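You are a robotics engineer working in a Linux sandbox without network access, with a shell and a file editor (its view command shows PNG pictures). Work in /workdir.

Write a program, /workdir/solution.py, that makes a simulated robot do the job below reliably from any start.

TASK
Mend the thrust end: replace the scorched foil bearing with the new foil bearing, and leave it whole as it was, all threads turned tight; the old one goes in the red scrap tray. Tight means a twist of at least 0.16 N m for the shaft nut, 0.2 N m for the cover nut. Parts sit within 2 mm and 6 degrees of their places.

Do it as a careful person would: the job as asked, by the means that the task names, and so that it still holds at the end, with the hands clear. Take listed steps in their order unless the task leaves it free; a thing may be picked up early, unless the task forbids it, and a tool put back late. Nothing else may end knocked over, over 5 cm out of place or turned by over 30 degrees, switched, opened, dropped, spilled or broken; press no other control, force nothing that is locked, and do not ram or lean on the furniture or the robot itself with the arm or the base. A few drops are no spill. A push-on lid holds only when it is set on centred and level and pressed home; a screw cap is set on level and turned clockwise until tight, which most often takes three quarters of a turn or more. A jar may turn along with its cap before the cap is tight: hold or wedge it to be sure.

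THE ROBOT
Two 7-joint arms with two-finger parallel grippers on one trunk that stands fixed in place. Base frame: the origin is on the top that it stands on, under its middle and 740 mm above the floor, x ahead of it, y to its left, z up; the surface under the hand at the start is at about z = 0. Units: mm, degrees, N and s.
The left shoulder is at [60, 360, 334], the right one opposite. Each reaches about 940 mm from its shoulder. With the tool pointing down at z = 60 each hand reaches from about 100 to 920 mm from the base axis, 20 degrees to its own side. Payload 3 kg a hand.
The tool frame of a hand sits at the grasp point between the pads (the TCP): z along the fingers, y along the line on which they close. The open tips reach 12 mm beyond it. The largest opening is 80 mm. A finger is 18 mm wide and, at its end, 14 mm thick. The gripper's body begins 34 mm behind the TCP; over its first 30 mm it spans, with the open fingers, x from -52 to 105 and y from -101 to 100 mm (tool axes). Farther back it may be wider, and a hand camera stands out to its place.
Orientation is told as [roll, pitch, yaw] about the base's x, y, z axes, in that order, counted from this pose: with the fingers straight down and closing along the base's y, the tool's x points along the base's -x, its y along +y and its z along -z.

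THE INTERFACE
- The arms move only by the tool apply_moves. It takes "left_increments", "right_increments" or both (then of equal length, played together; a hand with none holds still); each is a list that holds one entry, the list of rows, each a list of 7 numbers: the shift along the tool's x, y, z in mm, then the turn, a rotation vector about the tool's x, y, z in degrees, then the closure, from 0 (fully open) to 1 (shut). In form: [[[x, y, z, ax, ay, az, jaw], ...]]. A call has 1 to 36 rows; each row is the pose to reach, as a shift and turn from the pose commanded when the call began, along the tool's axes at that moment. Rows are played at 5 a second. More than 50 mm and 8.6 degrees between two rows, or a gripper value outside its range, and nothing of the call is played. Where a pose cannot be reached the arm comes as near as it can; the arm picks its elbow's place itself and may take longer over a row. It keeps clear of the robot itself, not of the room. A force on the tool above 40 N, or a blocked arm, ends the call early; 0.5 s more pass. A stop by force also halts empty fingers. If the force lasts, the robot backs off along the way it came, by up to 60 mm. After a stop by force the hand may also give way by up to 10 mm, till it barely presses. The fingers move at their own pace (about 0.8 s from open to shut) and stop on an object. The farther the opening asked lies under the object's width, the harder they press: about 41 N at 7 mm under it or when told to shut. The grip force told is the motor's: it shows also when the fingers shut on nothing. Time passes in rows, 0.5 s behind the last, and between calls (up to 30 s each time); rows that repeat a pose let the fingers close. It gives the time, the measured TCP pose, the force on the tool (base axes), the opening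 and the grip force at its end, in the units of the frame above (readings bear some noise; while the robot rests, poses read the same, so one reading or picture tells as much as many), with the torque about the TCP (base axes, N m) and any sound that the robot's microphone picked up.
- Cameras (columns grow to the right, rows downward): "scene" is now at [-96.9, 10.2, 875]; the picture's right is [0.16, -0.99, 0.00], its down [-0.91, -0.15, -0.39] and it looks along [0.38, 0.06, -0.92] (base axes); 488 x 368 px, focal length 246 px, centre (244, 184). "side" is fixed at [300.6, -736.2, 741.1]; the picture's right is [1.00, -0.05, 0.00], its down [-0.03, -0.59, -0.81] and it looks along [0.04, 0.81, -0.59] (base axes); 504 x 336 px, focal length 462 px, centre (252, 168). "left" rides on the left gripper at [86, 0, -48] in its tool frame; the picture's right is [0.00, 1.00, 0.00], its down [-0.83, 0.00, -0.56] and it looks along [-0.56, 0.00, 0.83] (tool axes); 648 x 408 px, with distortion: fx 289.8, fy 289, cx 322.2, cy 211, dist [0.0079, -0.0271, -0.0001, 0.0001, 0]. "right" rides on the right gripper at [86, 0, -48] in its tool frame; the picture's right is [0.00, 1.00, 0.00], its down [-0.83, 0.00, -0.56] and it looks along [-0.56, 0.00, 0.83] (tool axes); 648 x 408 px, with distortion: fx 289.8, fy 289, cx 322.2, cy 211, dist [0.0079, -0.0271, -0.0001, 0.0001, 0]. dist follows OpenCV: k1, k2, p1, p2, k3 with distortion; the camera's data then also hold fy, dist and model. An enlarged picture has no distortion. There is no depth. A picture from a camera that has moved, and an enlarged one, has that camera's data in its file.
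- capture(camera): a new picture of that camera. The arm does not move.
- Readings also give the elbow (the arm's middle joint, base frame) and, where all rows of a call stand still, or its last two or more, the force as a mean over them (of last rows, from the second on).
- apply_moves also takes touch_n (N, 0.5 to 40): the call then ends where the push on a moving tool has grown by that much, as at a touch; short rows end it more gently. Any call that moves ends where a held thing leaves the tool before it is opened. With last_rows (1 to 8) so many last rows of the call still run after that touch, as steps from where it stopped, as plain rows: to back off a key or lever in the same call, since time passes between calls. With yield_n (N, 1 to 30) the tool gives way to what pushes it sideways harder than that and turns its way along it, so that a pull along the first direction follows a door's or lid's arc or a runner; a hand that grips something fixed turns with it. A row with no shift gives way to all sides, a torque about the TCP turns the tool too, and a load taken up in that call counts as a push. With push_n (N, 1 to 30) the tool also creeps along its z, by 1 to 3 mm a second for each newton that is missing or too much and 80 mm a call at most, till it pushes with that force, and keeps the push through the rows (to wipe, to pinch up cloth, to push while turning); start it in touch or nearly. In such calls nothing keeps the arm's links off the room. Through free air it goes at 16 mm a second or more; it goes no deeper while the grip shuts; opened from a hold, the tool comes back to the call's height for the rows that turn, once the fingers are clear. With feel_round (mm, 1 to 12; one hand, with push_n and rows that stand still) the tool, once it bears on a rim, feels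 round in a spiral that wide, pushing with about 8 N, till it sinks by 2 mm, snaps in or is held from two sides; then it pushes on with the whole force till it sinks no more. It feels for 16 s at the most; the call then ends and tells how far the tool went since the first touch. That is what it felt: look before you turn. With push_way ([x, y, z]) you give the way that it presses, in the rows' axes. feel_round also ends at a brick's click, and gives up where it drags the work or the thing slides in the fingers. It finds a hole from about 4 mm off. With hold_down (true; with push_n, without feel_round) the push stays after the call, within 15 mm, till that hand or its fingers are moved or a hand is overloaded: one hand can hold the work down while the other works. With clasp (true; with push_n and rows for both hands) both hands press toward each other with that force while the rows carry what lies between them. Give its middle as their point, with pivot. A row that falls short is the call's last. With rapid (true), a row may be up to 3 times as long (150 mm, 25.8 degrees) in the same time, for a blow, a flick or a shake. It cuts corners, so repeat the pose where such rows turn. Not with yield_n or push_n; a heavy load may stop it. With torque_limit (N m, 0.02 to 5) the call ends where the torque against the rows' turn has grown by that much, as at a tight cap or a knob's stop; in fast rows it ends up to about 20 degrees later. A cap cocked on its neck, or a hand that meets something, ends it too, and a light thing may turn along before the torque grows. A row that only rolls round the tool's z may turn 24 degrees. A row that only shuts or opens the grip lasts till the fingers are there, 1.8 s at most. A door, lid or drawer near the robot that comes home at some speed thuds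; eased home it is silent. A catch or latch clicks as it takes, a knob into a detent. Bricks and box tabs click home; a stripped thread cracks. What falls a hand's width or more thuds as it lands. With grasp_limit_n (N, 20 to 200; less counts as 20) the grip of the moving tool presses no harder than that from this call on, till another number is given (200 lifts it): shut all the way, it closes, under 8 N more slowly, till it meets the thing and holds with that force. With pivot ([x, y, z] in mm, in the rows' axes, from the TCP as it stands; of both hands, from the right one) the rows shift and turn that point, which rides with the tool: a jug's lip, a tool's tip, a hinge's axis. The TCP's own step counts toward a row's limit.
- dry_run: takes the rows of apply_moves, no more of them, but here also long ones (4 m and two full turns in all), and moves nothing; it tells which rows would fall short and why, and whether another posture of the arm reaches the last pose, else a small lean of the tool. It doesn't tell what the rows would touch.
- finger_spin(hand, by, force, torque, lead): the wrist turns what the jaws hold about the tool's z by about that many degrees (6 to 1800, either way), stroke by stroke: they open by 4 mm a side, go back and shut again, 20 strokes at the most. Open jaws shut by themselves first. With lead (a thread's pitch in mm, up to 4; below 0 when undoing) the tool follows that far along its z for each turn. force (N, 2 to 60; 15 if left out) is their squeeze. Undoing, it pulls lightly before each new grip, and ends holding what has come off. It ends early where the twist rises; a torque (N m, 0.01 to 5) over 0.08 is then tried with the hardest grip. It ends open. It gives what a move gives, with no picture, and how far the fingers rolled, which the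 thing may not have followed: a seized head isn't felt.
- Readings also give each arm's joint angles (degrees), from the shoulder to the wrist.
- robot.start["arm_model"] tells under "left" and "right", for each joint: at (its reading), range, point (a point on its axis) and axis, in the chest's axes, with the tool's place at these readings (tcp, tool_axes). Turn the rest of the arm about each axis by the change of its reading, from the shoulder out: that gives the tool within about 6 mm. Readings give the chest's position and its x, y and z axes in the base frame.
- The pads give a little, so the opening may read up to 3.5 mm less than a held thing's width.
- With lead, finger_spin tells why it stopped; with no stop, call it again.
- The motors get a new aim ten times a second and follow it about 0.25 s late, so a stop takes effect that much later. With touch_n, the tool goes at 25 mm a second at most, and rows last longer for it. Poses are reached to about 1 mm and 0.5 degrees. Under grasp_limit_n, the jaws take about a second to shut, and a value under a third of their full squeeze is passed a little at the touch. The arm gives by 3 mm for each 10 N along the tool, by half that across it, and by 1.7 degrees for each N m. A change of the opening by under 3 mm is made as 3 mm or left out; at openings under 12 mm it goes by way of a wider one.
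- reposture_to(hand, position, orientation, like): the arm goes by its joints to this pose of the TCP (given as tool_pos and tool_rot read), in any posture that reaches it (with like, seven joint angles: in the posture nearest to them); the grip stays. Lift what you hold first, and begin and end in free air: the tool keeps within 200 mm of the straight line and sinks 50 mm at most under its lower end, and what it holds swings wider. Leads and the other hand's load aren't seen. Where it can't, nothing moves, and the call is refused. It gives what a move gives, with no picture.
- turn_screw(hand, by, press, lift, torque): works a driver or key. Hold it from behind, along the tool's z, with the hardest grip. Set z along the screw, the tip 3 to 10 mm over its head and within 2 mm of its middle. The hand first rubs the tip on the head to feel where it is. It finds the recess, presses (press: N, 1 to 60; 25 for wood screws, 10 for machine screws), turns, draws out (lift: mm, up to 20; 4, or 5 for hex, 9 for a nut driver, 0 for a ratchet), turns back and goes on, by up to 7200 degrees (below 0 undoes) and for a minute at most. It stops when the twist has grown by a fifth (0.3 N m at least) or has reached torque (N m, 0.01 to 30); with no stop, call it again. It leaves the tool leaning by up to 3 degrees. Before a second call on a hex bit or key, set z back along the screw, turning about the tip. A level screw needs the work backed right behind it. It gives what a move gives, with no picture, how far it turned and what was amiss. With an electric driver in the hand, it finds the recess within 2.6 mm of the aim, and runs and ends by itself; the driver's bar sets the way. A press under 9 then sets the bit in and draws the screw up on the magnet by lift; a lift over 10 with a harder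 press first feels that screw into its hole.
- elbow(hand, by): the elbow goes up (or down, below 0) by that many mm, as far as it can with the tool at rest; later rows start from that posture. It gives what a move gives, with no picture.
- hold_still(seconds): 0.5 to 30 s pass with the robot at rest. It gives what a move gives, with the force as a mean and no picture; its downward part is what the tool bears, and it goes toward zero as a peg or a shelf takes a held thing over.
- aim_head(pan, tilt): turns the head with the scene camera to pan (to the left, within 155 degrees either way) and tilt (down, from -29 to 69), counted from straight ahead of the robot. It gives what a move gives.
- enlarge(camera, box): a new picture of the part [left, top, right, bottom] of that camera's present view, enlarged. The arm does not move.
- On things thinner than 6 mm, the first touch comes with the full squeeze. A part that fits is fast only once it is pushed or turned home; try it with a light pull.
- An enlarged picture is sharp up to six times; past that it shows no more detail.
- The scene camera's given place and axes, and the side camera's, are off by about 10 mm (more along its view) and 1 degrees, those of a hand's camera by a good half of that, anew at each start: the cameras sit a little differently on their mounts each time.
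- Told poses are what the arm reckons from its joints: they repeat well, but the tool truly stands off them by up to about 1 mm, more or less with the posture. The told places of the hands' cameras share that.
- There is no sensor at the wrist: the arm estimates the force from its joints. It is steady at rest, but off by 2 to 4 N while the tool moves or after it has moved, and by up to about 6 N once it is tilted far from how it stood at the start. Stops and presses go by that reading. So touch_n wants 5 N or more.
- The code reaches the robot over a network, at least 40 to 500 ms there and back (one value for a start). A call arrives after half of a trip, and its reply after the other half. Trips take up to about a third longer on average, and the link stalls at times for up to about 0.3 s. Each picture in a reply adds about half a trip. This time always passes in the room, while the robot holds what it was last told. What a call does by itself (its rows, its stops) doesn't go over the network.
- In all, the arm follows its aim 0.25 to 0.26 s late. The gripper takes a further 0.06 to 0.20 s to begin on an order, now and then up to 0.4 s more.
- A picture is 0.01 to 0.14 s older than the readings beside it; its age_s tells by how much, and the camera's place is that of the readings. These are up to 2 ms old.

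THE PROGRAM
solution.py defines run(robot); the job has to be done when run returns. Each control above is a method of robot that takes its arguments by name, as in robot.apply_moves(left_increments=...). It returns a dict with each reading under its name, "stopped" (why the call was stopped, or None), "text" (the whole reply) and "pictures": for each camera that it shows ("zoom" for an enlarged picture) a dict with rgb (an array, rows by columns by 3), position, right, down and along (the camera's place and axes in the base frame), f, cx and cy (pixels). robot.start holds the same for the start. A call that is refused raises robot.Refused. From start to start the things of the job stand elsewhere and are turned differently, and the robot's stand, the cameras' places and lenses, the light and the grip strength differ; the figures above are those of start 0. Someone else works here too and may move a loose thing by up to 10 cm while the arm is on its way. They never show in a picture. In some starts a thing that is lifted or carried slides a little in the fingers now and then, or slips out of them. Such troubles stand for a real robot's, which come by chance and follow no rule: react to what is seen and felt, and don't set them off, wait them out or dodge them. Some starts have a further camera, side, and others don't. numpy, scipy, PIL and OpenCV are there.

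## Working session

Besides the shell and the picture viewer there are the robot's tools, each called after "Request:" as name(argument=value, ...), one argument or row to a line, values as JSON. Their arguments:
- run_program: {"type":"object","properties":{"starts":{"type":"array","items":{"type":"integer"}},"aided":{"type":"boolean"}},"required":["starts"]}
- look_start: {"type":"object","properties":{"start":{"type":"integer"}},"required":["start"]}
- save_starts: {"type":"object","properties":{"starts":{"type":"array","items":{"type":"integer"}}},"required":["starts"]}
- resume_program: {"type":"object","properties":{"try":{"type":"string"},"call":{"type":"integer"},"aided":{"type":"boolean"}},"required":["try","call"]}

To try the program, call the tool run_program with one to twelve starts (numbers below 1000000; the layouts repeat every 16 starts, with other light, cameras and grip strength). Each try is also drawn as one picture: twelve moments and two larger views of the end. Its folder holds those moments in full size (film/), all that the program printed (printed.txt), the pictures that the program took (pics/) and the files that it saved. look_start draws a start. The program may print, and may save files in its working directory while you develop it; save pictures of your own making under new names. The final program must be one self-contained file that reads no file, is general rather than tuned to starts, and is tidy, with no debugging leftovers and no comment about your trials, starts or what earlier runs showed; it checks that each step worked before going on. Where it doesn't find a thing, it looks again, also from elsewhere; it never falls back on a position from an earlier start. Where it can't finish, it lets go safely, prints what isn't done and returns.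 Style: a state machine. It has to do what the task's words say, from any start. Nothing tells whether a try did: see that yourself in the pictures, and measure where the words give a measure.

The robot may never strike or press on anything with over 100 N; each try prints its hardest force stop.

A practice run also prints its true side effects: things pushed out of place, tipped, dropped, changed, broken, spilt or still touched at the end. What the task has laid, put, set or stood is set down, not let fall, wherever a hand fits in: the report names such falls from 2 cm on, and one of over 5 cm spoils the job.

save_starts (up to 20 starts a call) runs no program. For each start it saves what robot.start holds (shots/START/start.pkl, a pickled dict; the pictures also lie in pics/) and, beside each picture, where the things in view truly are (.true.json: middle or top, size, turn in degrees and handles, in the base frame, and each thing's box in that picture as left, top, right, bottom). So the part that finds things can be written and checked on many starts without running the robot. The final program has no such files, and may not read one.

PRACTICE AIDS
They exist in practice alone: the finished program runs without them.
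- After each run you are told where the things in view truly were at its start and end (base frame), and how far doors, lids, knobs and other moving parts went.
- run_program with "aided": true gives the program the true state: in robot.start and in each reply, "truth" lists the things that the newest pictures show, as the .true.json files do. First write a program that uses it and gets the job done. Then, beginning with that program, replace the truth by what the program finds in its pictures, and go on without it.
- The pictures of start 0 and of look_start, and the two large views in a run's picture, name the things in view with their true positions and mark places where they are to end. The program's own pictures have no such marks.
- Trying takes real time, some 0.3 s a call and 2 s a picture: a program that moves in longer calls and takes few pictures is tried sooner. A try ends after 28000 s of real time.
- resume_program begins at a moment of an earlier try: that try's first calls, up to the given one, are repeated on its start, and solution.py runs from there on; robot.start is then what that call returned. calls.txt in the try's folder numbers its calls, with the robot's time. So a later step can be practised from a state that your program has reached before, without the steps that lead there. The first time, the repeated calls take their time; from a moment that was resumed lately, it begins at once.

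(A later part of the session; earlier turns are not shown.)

```bash
cd /workdir && wc -l dev/src/*.py && cat dev/src/00_head.py dev/src/60_job.py
```

```text
   83 dev/src/00_head.py
   95 dev/src/10_view.py
  237 dev/src/20_shapes.py
  108 dev/src/30_bench.py
  218 dev/src/40_arm.py
  255 dev/src/50_room.py
  702 dev/src/60_job.py
 1698 total
"""Mend the thrust end: swap the scorched foil bearing for the new one and build the end up again.

Units are mm, degrees and N, in the robot's base frame. A tool pose is the vector
[x, y, z, yaw, lean about x, lean about y]; its yaw is not wrapped, so it follows the wrist's range.
"""
from collections import Counter
from enum import Enum, auto
from itertools import product
from typing import NamedTuple

import cv2
import numpy as np
from scipy.optimize import least_squares
from scipy.spatial.transform import Rotation

UP = np.array([0.0, 0.0, 1.0])
TOOL_DOWN = np.diag([-1.0, 1.0, -1.0])
NO_MOUNT = np.zeros(6)


def turn(vector):
    """Matrix of a rotation vector in degrees."""
    return Rotation.from_rotvec(vector, degrees=True).as_matrix()


def heading(vector):
    return np.degrees(np.arctan2(vector[1], vector[0]))


def slant(axis):
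    """Angle between a unit vector and the vertical."""
    return np.degrees(np.arccos(np.clip(axis[..., 2], -1, 1)))


def direction(angle):
    angle = np.radians(angle)
    return np.stack([np.cos(angle), np.sin(angle), np.zeros_like(angle)], -1)


def gap(a, b):
    """Level distance between two places."""
    return np.linalg.norm(np.asarray(a)[..., :2] - np.asarray(b)[..., :2], axis=-1)


def lattice(*axes):
    return np.stack(np.meshgrid(*axes, indexing="ij"), -1).reshape(-1, len(axes))


def disc(radius):
    """Round kernel; the radius is in cells."""
    return cv2.getStructuringElement(cv2.MORPH_ELLIPSE, (2 * int(round(radius)) + 1,) * 2)


class Frame:
    """Where a thing is: the middle of its foot, and its axes."""

    def __init__(self, place, axes=np.eye(3)):
        self.place, self.axes = np.array(place, float), np.array(axes, float)

    def __matmul__(self, other):
        return Frame(self.outward(other.place), self.axes @ other.axes)

    def turned(self, angle):
        return Frame(self.place, self.axes @ turn(angle * UP))

    def inverse(self):
        return Frame(-self.place @ self.axes, self.axes.T)

    def outward(self, points):
        return np.asarray(points, float) @ self.axes.T + self.place

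    def inward(self, points):
        return (np.asarray(points, float) - self.place) @ self.axes

    @property
    def yaw(self):
        return heading(self.axes[:, 0])

    @property
    def tilt(self):
        return slant(self.axes[:, 2])


# ------------------------------------------------------------------ the job

SURVEY_POSES = [pose_at((400, -520, 400), -90), pose_at((420, -300, 420), 0), pose_at((420, -300, 420), 100),
                pose_at((560, -40, 400), 180), pose_at((420, 60, 420), 190), pose_at((380, 200, 400), 120),
                pose_at((380, 200, 420), -45)]
FURTHER_POSES = [pose_at((330, -60, 400), 160), pose_at((580, -150, 400), 60)]
WAIST = 5.0                 # how far beyond the grasp point a part's gripped band lies
LOW_THINGS = 15.0           # up to this height the map can't tell how high a thing is
STUD_SIDESTEP = 40.0        # yaw from the line of the studs at which the hand passes between them
BY_POST = 40.0
MOST_STROKES = 24
MOST_TROUBLES = 7           # for one step on one part
MOST_STEPS = 250


class State(Enum):
    SURVEY = auto()
    CALIBRATE = auto()
    MAP = auto()
    RECORD = auto()
    PLAN = auto()
    UNSCREW = auto()
    LIFT_OFF = auto()
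    STOW = auto()
    SCRAP = auto()
    FETCH = auto()
    SEAT = auto()
    TIGHTEN = auto()
    SEARCH = auto()
    INSPECT = auto()
    RECOVER = auto()
    GIVE_UP = auto()
    RETIRE = auto()
    DONE = auto()


class Job:
    """The state machine. Each state is a method that returns the next state, or raises Trouble.

    The right arm does the work; the left one only fetches or scraps where the right one can't reach.
    """

    def __init__(self, robot):
        self.robot = robot
        self.right, self.left = self.arms = Arm(robot, "right"), Arm(robot, "left")
        nut_grips, bearing_grips = [Grip(14.5, 25, 34)], [Grip(30.5, 49, 62)]
        self.nuts = [Part(f"{side} cover nut", COVER_NUT, (x, 0, FLANGE_TOP), STUD_TOP, nut_grips, twist=0.2)
                     for side, x in (("right", STUD_OFFSET), ("left", -STUD_OFFSET))]
        cover_grips = [Grip(73, 25.5, 42), Grip(80, 25.5, 42), Grip(18, 65.5, WIDEST), Grip(32, 65.5, WIDEST)]
        self.cover = Part("cover", COVER, (0, 0, HOUSING_TOP), 97, cover_grips)
        self.shaft_nut = Part("shaft nut", SHAFT_NUT, (0, 0, 104), SHAFT_TOP, nut_grips, twist=0.16)
        self.runner = Part("runner", RUNNER, (0, 0, 84), SHAFT_TOP, [Grip(20.5, 23.5, 40), Grip(8, 53, 66)])
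        self.old = Part("scorched bearing", OLD_BEARING, (0, 0, 54), SHAFT_TOP, bearing_grips)
        self.new = Part("new bearing", NEW_BEARING, (0, 0, 54), SHAFT_TOP, bearing_grips, status=LOST)
        self.strip_order = [*self.nuts, self.cover, self.shaft_nut, self.runner, self.old]
        self.build_order = [self.new, self.runner, self.shaft_nut, self.cover, *self.nuts]
        self.room = Room(self.arms, robot.start["pictures"]["scene"]["position"], [*self.strip_order, self.new])
        self.arm, self.scrapper, self.part = self.right, self.right, None
        self.views, self.outlooks = [], SURVEY_POSES + FURTHER_POSES
        self.cover_places, self.records = [], {}
        self.troubles, self.resume = Counter(), State.SURVEY

    def run(self):
        state = State.SURVEY
        for _ in range(MOST_STEPS):
            if state is State.DONE:
                return
            state = self.step(state)
        self.step(self.step(State.GIVE_UP))

    def step(self, state):
        try:
            return getattr(self, state.name.lower())()
        except (Trouble, self.robot.Refused) as trouble:
            print(f"{state.name.lower()}{f' ({self.part.name})' if self.part else ''}: {trouble}")
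            if state in (State.GIVE_UP, State.RETIRE):
                return State.RETIRE if state is State.GIVE_UP else State.DONE
            if state is not State.RECOVER:
                self.resume = state if state in (State.SURVEY, State.CALIBRATE, State.MAP) else State.PLAN
            self.troubles[state, self.part] += 1
            return State.RECOVER if self.troubles[state, self.part] < MOST_TROUBLES else State.GIVE_UP

    # ---- states: finding things

    def survey(self):
        self.use(self.right)
        self.look_round(len(SURVEY_POSES))
        self.cover_places = [place for place in spot(self.views, COVER, HOUSING_TOP) if self.room.robot_gap(place) > 100]
        if not self.cover_places:
            raise Trouble("the thrust end is not in sight")
        return State.CALIBRATE

    def calibrate(self):
        if not self.cover_places:
            return State.SURVEY
        arm, place = self.arm, self.cover_places.pop(0)
        self.room.survey(self.views)
        self.travel(pose_at(place + 220 * UP, arm.middle_yaw(place)))
        frame, score = fit([arm.look(place + 60 * UP, 110)], COVER, COVER.postures(place, [0]), [28, 28, 0, 0, 0, 10])
        if score < FAIR_MATCH:
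            raise Trouble("what was spotted is not the cover")
        self.cover_places.append(frame.place)
        fixture = frame.turned(180 * (frame.yaw > 0)) @ Frame(-self.cover.seat)
        features = [(part.shape, Frame(part.seat)) for part in (self.cover, *self.nuts)]
        self.room.fixture = self.calibrate_on(fixture, features, 135, 85)
        for part in self.strip_order:
            part.frame = self.seat_of(part)
        self.views = [view.remounted(arm.mount) for view in self.views]
        return State.MAP

    def map(self):
        if self.troubles[State.MAP, None]:
            self.look_round(2)
        self.room.tray = tray_in(self.views)
        if self.room.tray is None:
            raise Trouble("the red scrap tray is not in sight")
        for place in spot(self.views, NEW_BEARING):
            nearest = sorted(self.views, key=lambda view: (not view.shows(place, 20), view.pixel_size(place)))[:2]
            frame, score = fit(nearest, NEW_BEARING, [Frame(place)], [10, 10, 0, 0, 0, 0])
            if score > FAIR_MATCH:
                self.new.frame, self.new.status = frame, LOOSE
                self.room.survey(self.views)
                self.records[HOME] = Record(self.views[-len(SURVEY_POSES):], self.room.clouds())
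                return State.PLAN
        raise Trouble("the new bearing is not in sight")

    def record(self):
        """Take the wide views again with the cover off, to have them at hand if a part should get lost."""
        self.use(self.right)
        self.records[LOOSE] = Record(self.look_again(self.records[HOME]), self.room.clouds())
        return State.PLAN

    def search(self):
        part = self.part
        self.use(self.right)
        finds = []
        for place in self.clues(part):
            finds.append(self.examine(part, place))
            frame, score = best_of(finds)
            if score > (GOOD_MATCH if np.linalg.norm(frame.place - part.frame.place) < 20 else SURE_MATCH):
                break
        if score < GOOD_MATCH:
            raise Trouble("it is nowhere to be seen")
        seat = self.seat_of(part)
        crosswise = not part.shape.is_round and abs(frame.axes[:, 0] @ seat.axes[:, 1]) > 0.1
        if gap(frame.place, seat.place) < 6 and frame.tilt < (15 if part.twist else 4) and not crosswise:
            self.note_on_post(part, frame.place if gap(frame.place, seat.place) > 2 else seat.place, frame.place[2])
        else:
            self.note_loose(part, frame)
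        return State.PLAN

    def plan(self):
        stripping = self.old.status in ON_POST
        for self.part in self.room.parts:
            if self.part.status == LOST:
                return State.SEARCH
            if self.part.status == HELD:
                if self.part is self.old:
                    return State.SCRAP
                return State.STOW if stripping or self.part.askew or self.arm is self.left else State.SEAT
        if self.cover.status == LOOSE and LOOSE not in self.records:
            return State.RECORD
        if stripping:
            for self.part in self.strip_order:
                if self.part.status in ON_POST:
                    return State.UNSCREW if self.part.twist else State.LIFT_OFF
                if gap(self.part.frame.place, self.room.fixture.place) < HOUSING_RADIUS + 10:
                    return State.FETCH
        for self.part in (self.old, *self.build_order):
            if self.part.status == LOOSE:
                return State.FETCH
            if self.part.status == PERCHED:
                return State.TIGHTEN if self.part.twist else State.LIFT_OFF
        return State.INSPECT

    # ---- states: taking apart

    def unscrew(self):
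        nut, arm = self.part, self.use_afresh(self.right)
        first, last = self.straddle(nut, 1)
        lead, rise = (last - first) / 360 * THREAD_PITCH, np.inf
        for _ in range(MOST_STROKES):
            foot = nut.frame.place[2]
            arm.roll(0, last, arm.aim[2] + lead)
            if not arm.holds(nut):
                raise Trouble(f"the fingers shut to {arm.width:.0f} mm")
            if (foot + lead > nut.rest - 0.6 or rise < 0.3 * lead) and self.pulls_free(nut):
                self.draw_off(nut, Frame((*nut.frame.place[:2], arm.pose[2] - nut.grip.height)))
                return State.PLAN
            arm.roll(nut.grip.opening, first, foot + lead + nut.grip.height)
            rise = self.see_on_post(nut, foot + lead, 3) - foot
        raise Trouble("it does not come off")

    def lift_off(self):
        part, arm = self.part, self.use_afresh(self.right)
        place = part.frame.outward(part.grip.height * UP)
        poses = np.array([pose_at(place, yaw) for yaw in self.yaws_on_post(part)])
        pose = self.room.choose(arm, poses, 0, part.grip.opening, FIXTURE_TOP)
        if pose is None:
            raise Trouble("the hand can't get at it")
        arm.set_opening(part.grip.opening)
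        self.travel(at_height(pose, max(pose[2] + 25, SHAFT_TOP + 22)))
        self.see_on_post(part, part.frame.place[2], 3)
        self.shut_on(part, at_height(pose, part.frame.place[2] + part.grip.height))
        self.draw_off(part, part.frame)
        return State.PLAN

    def stow(self):
        """Put the held part on a free place, as near to upright as the hand can turn it."""
        part, arm = self.part, self.arm
        shared = self.arms if arm is self.left or part is self.old else [arm]
        saved_for = self.cover if part in self.nuts and self.cover.status in ON_POST else None
        for tries, place in zip(range(16), self.room.free_spots(part, shared, saved_for)):
            poses, tilts = self.layings(part, place, PITCHES if part.askew else [0])
            unrest = part.shape.unrest(tilts)
            costs = np.where(unrest < unrest.min() + 12 + 2 * tries, 3 * unrest + 0.3 * np.hypot(*poses.T[4:]), np.inf)
            pose = self.room.choose(arm, poses, costs, part.grip.opening, tries=6)
            if pose is not None:
                self.hover(pose, 27)
                if self.room.is_bare(arm.look(), place, part):
                    self.lower_and_let_go(part, pose, part.grip.opening)
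                    return State.PLAN
        raise Trouble("there is no free place for it")

    def scrap(self):
        part, room = self.part, self.room
        pose = self.tray_pose(part)
        if pose is not None:
            self.hover(pose, 50)
            lookout, room.tray = self.arm.aim, self.find_tray()
            if gap(room.tray.place, lookout) > 45 or self.arm.aim is not lookout:
                return State.SCRAP
            pose = self.tray_pose(part)
        if pose is None:
            self.scrapper = self.left if self.arm is self.right else self.right
            return State.STOW
        self.lower_and_let_go(part, pose, part.grip.width + 8)
        return State.PLAN

    # ---- states: building up

    def fetch(self):
        part, shape = self.part, self.part.shape
        first = self.scrapper if part is self.old else self.right
        for arm in (first, self.left if first is self.right else self.right):
            self.use_afresh(arm)
            pose = self.grasp_pose(part)
            if pose is not None:
                break
        else:
            raise Trouble("neither hand can get at it")
        if not arm.calibrated:
            part.frame = self.calibrate_on(part.frame, [(shape, Frame((0, 0, 0)))], shape.height, 70)
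            return State.FETCH
        arm.set_opening(part.grip.opening)
        planned, grasp = part.frame, part.frame.inverse() @ Frame(pose[:3], tool_axes(pose))
        for more, span in ((60, 14), (0, 4)):
            self.hover(pose, more)
            self.see_loose(part, span)
            if gap(part.frame.place, planned.place) > 8 or slant(part.frame.axes[:, 2] @ planned.axes) > 8:
< truncated lines 353-513 >
... yaw in yaws])

    def layings(self, part, place, pitches):
        """Tool poses that lay the held part on a place, and how far from upright it then is."""
        poses = self.arm.stances(place, pitches)
        axes = tool_axes(poses)
        poses[:, :2] -= (axes @ part.in_hand.outward(part.shape.middle))[:, :2]
        poses[:, 2] -= (np.vstack([part.in_hand.outward(part.shape.points), FINGERTIPS]) @ axes[:, 2].T).min(0)
        return poses, slant(axes @ part.in_hand.axes[:, 2])

    def graspings(self, part, offset):
        """Tool poses at which the fingers close round a loose part, off its middle by an offset along the pads."""
        band = part.frame.outward((part.grip.height - WAIST) * UP)
        poses = self.arm.stances(band, PITCHES, heading(part.frame.axes[:, 2]), 5)
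        axes = tool_axes(poses)
        poses[:, :3] += axes @ [offset, 0, -WAIST]
        poses[:, 2] = np.maximum(poses[:, 2], part.floor + 1.2 - (FINGERTIPS @ axes[:, 2].T).min(0))
        return poses

    def grasp_costs(self, part, poses, plain):
        """How far each grasp is from square on the part, from one that can stand it upright, and from having room."""
        arm, axis = self.arm, part.frame.axes[:, 2] @ tool_axes(poses)
        tilts = slant(axis @ tool_axes(arm.stances(poses[0, :3], PITCHES)[:len(PITCHES)]).transpose(0, 2, 1))
        lean, skew = np.hypot(*poses.T[4:]), abs(axis[:, 1])
        costs = 2 * part.shape.unrest(tilts).min(0) + 0.5 * lean + 230 * skew + 300 * (skew > 0.36)
        if part.frame.tilt < 6:
            costs += 150 * ((lean > 0) | (not plain))
            costs += 0 if part.shape.is_round else abs((poses[:, 3] - part.frame.yaw + 90) % 180 - 90)
        costs += np.min([self.room.rate(arm, poses, part.grip.opening, part.floor + low, part) + 12 * low
                         for low in (0, LOW_THINGS)], 0)
        solid = part.frame.outward(part.shape.solid)
        return np.array([np.inf if np.isinf(cost) or hand_meets(pose, part.grip.opening, solid) else cost
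                         for pose, cost in zip(poses, costs)])

    def tray_pose(self, part):
        """The best way to stand the held part in the tray: upright in its middle, else aside or leaning."""
        tray = self.room.tray
        places = tray.outward(lattice([-25, 0, 25], [-22, 0, 22], [TRAY_FLOOR]))
        poses, tilts = map(np.concatenate, zip(*(self.layings(part, place, [-20, -10, 0, 10, 20]) for place in places)))
        costs = gap(poses, tray.place) + 2 * tilts
        return self.room.choose(self.arm, poses, costs, part.grip.width + 8, TRAY_FLOOR, 80)

    def grasp_pose(self, part):
        """Pick the grip and the pose to take a loose part; None if the arm has no way."""
        ways = []
        for offset, part.grip in product((0, -6, 6), part.grips):
            if not ways or min(cost for _, _, cost in ways) > 100:
                poses = self.graspings(part, offset)
                costs = self.grasp_costs(part, poses, not ways) + 25 * abs(offset)
                ways += zip([part.grip] * len(poses), poses, costs)
        grips, poses, costs = zip(*ways)
        best = self.room.best_in_reach(self.arm, np.array(poses), np.array(costs), 80)
        part.grip = grips[best or 0]
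        return None if best is None else poses[best]

    # ---- looking

    def look_round(self, count):
        """Add wide views from the next outlooks."""
        for pose in self.outlooks[:count]:
            if self.try_travel(pose):
                self.views.append(self.arm.look())
        self.outlooks = self.outlooks[count:] + self.outlooks[:count]

    def look_again(self, record):
        """Wide views from the poses of a record."""
        views = []
        for earlier in record.views:
            if self.try_travel(earlier.pose):
                self.arm.set_opening(WIDEST)
                views.append(self.arm.look())
        return views

    def clues(self, part):
        """Places to look for a lost part: where it was last, its post, and where the bench has changed."""
        room, last, post = self.room, part.frame.outward(part.shape.middle), self.seat_of(part).place
        yield last
        if gap(last, post) >= BY_POST:
            yield post
        record = self.records.get(self.cover.status, self.records.get(LOOSE, self.records[HOME]))
        views = self.look_again(record)
        room.tray, room.easel = tray_in(views) or room.tray, easel_in(views) or room.easel
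        yield from room.changes(record, views, part.shape) + [room.tray.place] * (part is self.old)

    def examine(self, part, place):
        """Look closely for a lost part near a place, from the fixture's far side; returns its best frame and match."""
        arm, shape, room = self.arm, part.shape, self.room
        finds = [self.look_at_post(part)] if gap(place, self.seat_of(part).place) < BY_POST else []
        if finds and finds[0][1] > SURE_MATCH and not room.is_taken(shape, finds[0][0]):
            return finds[0]
        span, middle = max(16, 0.45 * shape.radius) + 12 * (self.troubles[State.SEARCH, part] % 3), arm.middle_yaw(place)
        places, views = room.footings(place, span), []
        facing = np.clip((heading(room.fixture.place - place) - middle + 180) % 360 - 180, -95, 95) + middle
        above = [pose_at(places[-1] + (shape.height + 110) * UP, facing + aside) for aside in (-50, 50)]
        afar = [view.pose for view in sorted(self.records[HOME].views, key=lambda view: view.pixel_size(place))
                if view.shows(place, 20)]
        for pose in above + afar:
            if len(views) < 2 and self.try_travel(pose):
                views.append(arm.look(places[0] + shape.middle, shape.radius + span + 8 + np.ptp(places, 0)[2] / 2))
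        finds += [fit_lying(views, shape, places, span)] if views else []
        return best_of([(part.frame, 0), *(find for find in finds if not room.is_taken(shape, find[0]))])

    def calibrate_on(self, anchor, features, top, radius):
        """Calibrate the hand's camera on things that stand round `anchor`; returns where that truly is."""
        arm, views = self.arm, []
        middle, target = arm.middle_yaw(anchor.place), anchor.outward(top * UP)
        for yaw, aside, height in ((130, 0, 120), (60, 45, 75), (0, 0, 135), (-60, -45, 75), (-130, 0, 100), (-20, 25, 60)):
            if self.try_travel(pose_at(target + aside * direction(anchor.yaw) + height * UP, middle + yaw)):
                views.append(arm.look(target, radius))
        mount, anchor, miss = calibrate(views, anchor, features, arm.mount)
        if miss > 0.4:
            raise Trouble("the views from the hand do not agree")
        arm.mount, arm.calibrated = mount, True
        return anchor

    def find_tray(self):
        """Look for the tray from here, then from the outlooks."""
        view = self.arm.look()
        for _ in self.outlooks:
            tray = tray_in([view])
            if tray is not None:
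                return tray
            self.look_round(1)
            view = self.views[-1]
        raise Trouble("the red scrap tray is not in sight")

    def look_at_post(self, part):
        """Look from two sides for a lost part anywhere on its post; returns the best frame and its match."""
        arm, seat, views = self.arm, self.seat_of(part), []
        reach = (part.entry - part.seat[2]) / 2 + 2
        guess = seat @ Frame((reach - 2) * UP)
        for aside in (-70, 70):
            self.travel(pose_at((*seat.place[:2], 205), arm.middle_yaw(seat.place) + aside))
            views.append(arm.look(guess.outward(part.shape.height * UP), part.shape.radius + reach))
        frame, score = fit(views, part.shape, [guess], [8, 8, reach, 0, 0, 0])
        return best_of([(frame, score), fit(views, part.shape, [frame], [4, 4, 4, 10, 10, 0])])

    def see_on_post(self, part, foot, reach):
        """Measure and return the height of a part's foot on its post, which is within `reach` of `foot`."""
        guess = Frame((*part.frame.place[:2], foot), part.frame.axes)
        view = self.arm.look(guess.outward(part.shape.height * UP), part.shape.radius + reach + 4)
        frame, score = fit([view], part.shape, [guess], [0, 1.2, reach, 0, 0, 0], self.arm.tool.axes)
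        if score < FAIR_MATCH:
            raise Trouble("it is not seen on its post")
        self.note_on_post(part, guess.place, frame.place[2])
        return frame.place[2]

    def note_on_post(self, part, place, foot):
        part.frame, part.grip = Frame((*place[:2], foot), self.room.fixture.axes), part.grips[0]
        seated = np.linalg.norm(part.frame.place - self.seat_of(part).place) < 1.7
        part.status = HOME if seated and not part.twist else PERCHED

    def see_loose(self, part, span):
        """Measure where a loose part lies, within `span` of its place."""
        shape = part.shape
        view = self.arm.look(part.frame.outward(shape.middle), shape.radius + span + 12)
        spin = 0 if shape.is_round and not 6 < part.frame.tilt < 174 else min(span, 10)
        frame, score = fit([view], shape, [part.frame], [span, span, 0, 0, 0, spin])
        if score < FAIR_MATCH:
            raise Trouble("it is not where it was")
        self.note_loose(part, frame)

    def note_loose(self, part, frame):
        scrapped = part is self.old and self.room.in_tray(frame.outward(part.shape.middle), 10)
        part.frame, part.status = frame, SCRAPPED if scrapped else LOOSE

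    def check_grip(self, part):
        """See how far the held part has slid or turned in the fingers. False if it is not seen straight in them."""
        arm, shape = self.arm, part.shape
        guess = arm.tool @ part.in_hand
        view = arm.look(guess.outward(shape.height * UP), shape.radius + 10)
        yaws, spin = ([0], 0) if shape.is_round else (range(-80, 100, 20), 10)
        frame, score = fit([view], shape, [guess.turned(yaw) for yaw in yaws], [0, 0.5, 9, 0, 0, spin], arm.tool.axes)
        if score > FAIR_MATCH:
            seen = arm.tool.inverse() @ frame
            part.in_hand = Frame(seen.place * UP, seen.axes)
        return score > FAIR_MATCH

    # ---- handling

    def shut_on(self, part, pose, loosely=False):
        """Go down round the part from right above it, and grip it; a tumbled part may be taken at any width."""
        arm = self.arm
        if arm.feel_down(pose[2], 2.5) and arm.aim[2] > pose[2] + 3:
            raise Trouble("the fingers met something on the way down")
        arm.set_opening(0)
        if loosely and arm.width > 10 and not arm.holds(part):
            part.grip = part.grip._replace(width=arm.width)
        if not arm.holds(part):
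            raise Trouble(f"the fingers shut to {arm.width:.0f} mm")

    def take_up(self, part, frame):
        """Note that the gripped part, last seen at `frame`, goes with the hand from now on."""
        arm = self.arm
        part.in_hand, part.askew = arm.tool.inverse() @ frame, max(frame.tilt, np.hypot(*arm.aim[4:])) > 6
        part.askew |= part.grip is not part.grips[0] or gap(part.in_hand.place, (0, 0)) > 4
        if not part.askew:
            yaw = 0 if part.shape.is_round else (frame.yaw - arm.pose[3] + 90) % 180 - 90
            part.in_hand = Frame(part.in_hand.place * UP, TOOL_DOWN).turned(yaw)
        part.status, arm.load = HELD, part

    def draw_off(self, part, frame):
        """Pull a gripped part up its post until it is clear."""
        arm = self.arm
        self.take_up(part, frame)
        top = arm.aim[2] + max(part.entry, SHAFT_TOP) - frame.place[2] + 8
        if part is self.old:
            arm.slide_to(arm.aim[2] + 20)
        arm.slide_to(top, 5)
        if not arm.holds(part):
            raise Trouble("it stayed behind")

    def straddle(self, nut, sense):
        """Put the open fingers round a nut; returns the yaws between which to turn it (1: off, -1: on)."""
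        arm, place = self.arm, nut.frame.outward(nut.grip.height * UP)
        middle = arm.middle_yaw(place)
        if gap(arm.aim, place) > 3 or arm.aim[2] > place[2] + 8:
            arm.set_opening(nut.grip.opening)
            self.travel(pose_at(place + 25 * UP, middle - 0.6 * sense * ROLL_RANGE))
            self.see_on_post(nut, nut.frame.place[2], 4)
            place = nut.frame.outward(nut.grip.height * UP)
            arm.move(pose_at(place + 23 * UP, arm.aim[3]))
            if arm.feel_down(place[2], 2.5):
                raise Trouble("the fingers met something on the way down")
        else:
            arm.move(pose_at(place, arm.aim[3]))
        ends = []
        for way in (-sense, sense):
            yaws = (middle + way * angle for angle in np.arange(ROLL_RANGE, 0, -30))
            ends.append(next((yaw for yaw in yaws if arm.reaches([pose_at(place, yaw)])), middle))
        if ends[0] == ends[1]:
            raise Trouble("the wrist can't turn there")
        arm.roll(nut.grip.opening, ends[0], place[2])
        return ends

    def pulls_free(self, nut):
        """Try the gripped nut with a light pull."""
        arm = self.arm
        z, force = arm.aim[2], arm.force[2]
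        arm.slide_to(z + 4.5)
        if force - arm.force[2] < 6.5 and arm.pose[2] > z + 2 and arm.holds(nut):
            return True
        arm.slide_to(z)
        return False

    def push_home(self, part):
        """Lower the held part on its post until it bears on its seat, easing it on where it catches."""
        arm, near = self.arm, 2.0 if part.twist else 1.2

        def proud():
            return (arm.tool @ part.in_hand).place[2] - part.rest

        for attempt, force in enumerate((14, 14, 24, 24, 0)):
            if not arm.feel_down(arm.aim[2] - proud() - 7):
                raise Trouble("it met nothing on its post")
            if proud() > near:
                self.check_grip(part)
            if proud() < near:
                return
            if force and (attempt % 2 or proud() > part.entry - part.rest - 4):
                arm.play([arm.aim] * 2, push_n=8, feel_round=3)
            elif force:
                arm.press_down(arm.aim[2] - proud() - 9, force, 8 * (part.shape.is_round and not part.twist))
        raise Trouble(f"it catches {proud():.0f} mm above its seat")

    def lower_and_let_go(self, part, pose, opening):
        """Set the held part down at a pose, feeling for the last of the way, and see where it stays."""
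        arm = self.arm
        self.hover(pose)
        if not arm.feel_down(pose[2] - 12):
            raise Trouble("it met nothing to stand on")
        frame = arm.tool @ part.in_hand
        place = at_height(frame.place, TRAY_FLOOR * self.room.in_tray(frame.place))
        arm.load, part.status, part.frame = None, LOST, frame if part.askew else Frame(place).turned(frame.yaw)
        arm.set_opening(opening)
        arm.slide_to(arm.aim[2] + 50, 15)
        if not part.askew:
            self.see_loose(part, 10)


def run(robot):
    Job(robot).run()
```

```bash
cd /workdir && sed -n 262,440p dev/src/60_job.py
```

```text
            pose = pose_of(part.frame @ grasp, pose[3])
        arm.move(at_height(pose, arm.aim[2]))
        self.shut_on(part, pose, loosely=part.frame.tilt > 6 or abs(grasp.place @ grasp.axes)[0] > 3)
        self.take_up(part, part.frame)
        arm.slide_to(arm.aim[2] + 15, 5)
        return State.PLAN

    def seat(self):
        part, arm = self.part, self.arm
        yaws = self.yaws_on_post(part)
        pose = self.room.choose(arm, self.seatings(part, yaws), 0, part.grip.opening, FIXTURE_TOP)
        if pose is None:
            raise Trouble("the hand can't bring it to its post")
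        self.travel(at_height(pose, pose[2] + max(part.entry, SHAFT_TOP) - part.rest + 16))
        if not self.check_grip(part) and not self.troubles[State.SEAT, part]:
            raise Trouble("it does not sit straight in the fingers")
        poses = self.seatings(part, yaws)
        pose = poses[abs(poses[:, 3] - arm.aim[3]).argmin()]
        arm.move(at_height(pose, arm.aim[2]), at_height(pose, pose[2] + part.entry - part.rest + 5))
        if (abs(arm.pose - arm.aim) > PLAY).any() or gap(arm.aim, pose) > 0.3:
            arm.move(at_height(pose, arm.aim[2]))
        self.push_home(part)
        arm.load = None
        self.note_on_post(part, self.seat_of(part).place, part.rest)
        arm.set_opening(part.grip.opening)
        if not part.twist:
            arm.slide_to(arm.aim[2] + 25, 8)
        if self.see_on_post(part, part.rest + 2, 6) > part.rest + 2.5:
            raise Trouble(f"it stands {part.frame.place[2] - part.rest:.1f} mm too high")
        return State.PLAN

    def tighten(self):
        nut, arm = self.part, self.use(self.right)
        first, last = self.straddle(nut, -1)
        lead, twists = (first - last) / 360 * THREAD_PITCH, []       # of the last strokes that took it no lower
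        for _ in range(MOST_STROKES):
            foot = nut.frame.place[2]
            press = 2.0 if foot > nut.rest - 1.5 else 0.0
            arm.roll(0, last, arm.aim[2] - lead - press)
            twist = arm.twist
            if not arm.holds(nut):
                raise Trouble(f"the fingers shut to {arm.width:.0f} mm")
            arm.roll(nut.grip.opening, first, max(foot - lead, nut.seat[2]) + nut.grip.height)
            stalled = foot - self.see_on_post(nut, foot - lead, 3) < 0.5 * lead
            twists = twists + [twist - arm.twist] if stalled else []
            if len(twists) > 1 and nut.frame.place[2] < nut.seat[2] + 1.5 and (max(twists) > nut.twist or len(twists) > 3):
                nut.status = HOME
                return State.PLAN
            if len(twists) > 3:
                print(f"the {nut.name} does not go down its thread")
                self.troubles[State.TIGHTEN, nut] += 1
                return State.UNSCREW if self.troubles[State.TIGHTEN, nut] < MOST_TROUBLES else State.GIVE_UP
        raise Trouble("it does not get tight")

    def inspect(self):
        arm, place = self.use(self.right), self.room.fixture.place
        self.part = None
        self.travel(pose_at(place + 240 * UP, self.room.fixture.yaw + 90))
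        view = arm.look(place + 130 * UP, 80)
        for part in (self.cover, *self.nuts):
            frame, score = fit([view], part.shape, [self.seat_of(part)], [0, 1.2, 5, 0, 0, 0], arm.tool.axes)
            if score < FAIR_MATCH or abs(frame.place[2] - part.seat[2]) > 3:
                self.part = part
                raise Trouble("it is not seen in its seat")
        return State.RETIRE

    # ---- states: trouble and ending

    def recover(self):
        arm, part = self.arm, self.part
        arm.read(self.robot.hold_still(seconds=0.5))
        self.room.shunned.append(arm.aim)
        if arm.load is not None and arm.holds(arm.load):
            arm.load.askew = True
        elif part is not None:
            if arm.load is not None:
                part.frame, arm.load = Frame(arm.tool.place, part.frame.axes), None
            part.status = LOST
            arm.set_opening(min(max(part.grip.opening, arm.width + 6), WIDEST))
        self.rise()
        return self.resume

    def give_up(self):
        if self.arm.load is not None and self.arm.holds(self.arm.load):
            self.part = self.arm.load
            self.stow()
        return State.RETIRE

    def retire(self):
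        undone = [f"the {part.name} is {part.status}" for part in self.build_order if part.status != HOME]
        if self.old.status != SCRAPPED:
            undone.insert(0, f"the {self.old.name} is {self.old.status}")
        print("Not done: " + "; ".join(undone) + "." if undone else "The bearing is replaced and all threads are tight.")
        arm = self.arm
        if arm.load is not None and arm.holds(arm.load):
            arm.feel_down(arm.load.grip.height - 5, 2.5)
        arm.load = None
        arm.set_opening(min(max(arm.opening, arm.width + 8), WIDEST))
        self.rise(60)
        return State.DONE

    # ---- getting about

    def use(self, arm):
        """Make this the working arm, with the other one parked out of its way."""
        other = self.left if arm is self.right else self.right
        if not other.parked:
            self.arm = other
            self.travel(other.rest)
        self.arm, arm.parked, other.parked = arm, False, True
        return arm

    def use_afresh(self, arm):
        """Take an arm into use for a new piece of work, unwinding it first if its elbow has wandered round."""
        if abs(self.use(arm).joints[2]) > 55 and self.try_travel(arm.neutral) and arm.aim[2] < arm.neutral[2] + 5:
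            arm.unwind()
        return arm

    def travel(self, pose):
        self.arm.move(*self.room.route(self.arm, pose))

    def cleared(self, pose):
        """The pose, raised as far as it takes to be well clear of everything."""
        return at_height(pose, max(pose[2], self.room.clear_heights(self.arm, pose[None])[0]))

    def hover(self, pose, more=0.0):
        self.travel(self.cleared(pose) + [0, 0, more, 0, 0, 0])

    def try_travel(self, pose):
        """Go to a pose, or higher where it is not clear. False if it is out of reach."""
        pose = self.cleared(pose)
        reached = self.arm.reaches(self.room.route(self.arm, pose))
        if reached:
            self.travel(pose)
        return reached

    def rise(self, more=1.0):
        """Go straight up until the hand is clear, first easing the wrist if it is at its end."""
        arm = self.arm
        z = self.cleared(arm.aim)[2] + more
        if not arm.reaches([at_height(arm.aim, z)]):
            arm.move(arm.aim + np.clip(arm.middle_yaw(arm.aim) - arm.aim[3], -20, 20) * np.eye(6)[3])
        arm.slide_to(z, 12)

    def seat_of(self, part):
        return self.room.fixture @ Frame(part.seat)

    def yaws_on_post(self, part):
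        """The yaws at which a part is brought to its post or taken from it."""
        middle = self.arm.middle_yaw(self.seat_of(part).place)
        if part.twist:
            return middle + np.arange(ROLL_RANGE, 0, -30)
        sidesteps = [0] if part is self.cover else [-STUD_SIDESTEP, STUD_SIDESTEP]
        yaws = self.room.fixture.yaw + lattice(180.0 * np.arange(-2, 4), sidesteps).sum(1)
        return yaws[abs(yaws - middle) < ROLL_RANGE]

    def seatings(self, part, yaws):
        """Tool poses that bring the held part to rest on its post, at each of the yaws."""
        rest = Frame((*self.seat_of(part).place[:2], part.rest))
        return np.array([pose_of(rest.turned(yaw) @ part.in_hand.inverse(), yaw) for yaw in yaws])

    def layings(self, part, place, pitches):
        """Tool poses that lay the held part on a place, and how far from upright it then is."""
        poses = self.arm.stances(place, pitches)
        axes = tool_axes(poses)
        poses[:, :2] -= (axes @ part.in_hand.outward(part.shape.middle))[:, :2]
        poses[:, 2] -= (np.vstack([part.in_hand.outward(part.shape.points), FINGERTIPS]) @ axes[:, 2].T).min(0)
        return poses, slant(axes @ part.in_hand.axes[:, 2])

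    def graspings(self, part, offset):
        """Tool poses at which the fingers close round a loose part, off its middle by an offset along the pads."""
        band = part.frame.outward((part.grip.height - WAIST) * UP)
        poses = self.arm.stances(band, PITCHES, heading(part.frame.axes[:, 2]), 5)
        axes = tool_axes(poses)
        poses[:, :3] += axes @ [offset, 0, -WAIST]
        poses[:, 2] = np.maximum(poses[:, 2], part.floor + 1.2 - (FINGERTIPS @ axes[:, 2].T).min(0))
        return poses

    def grasp_costs(self, part, poses, plain):
```

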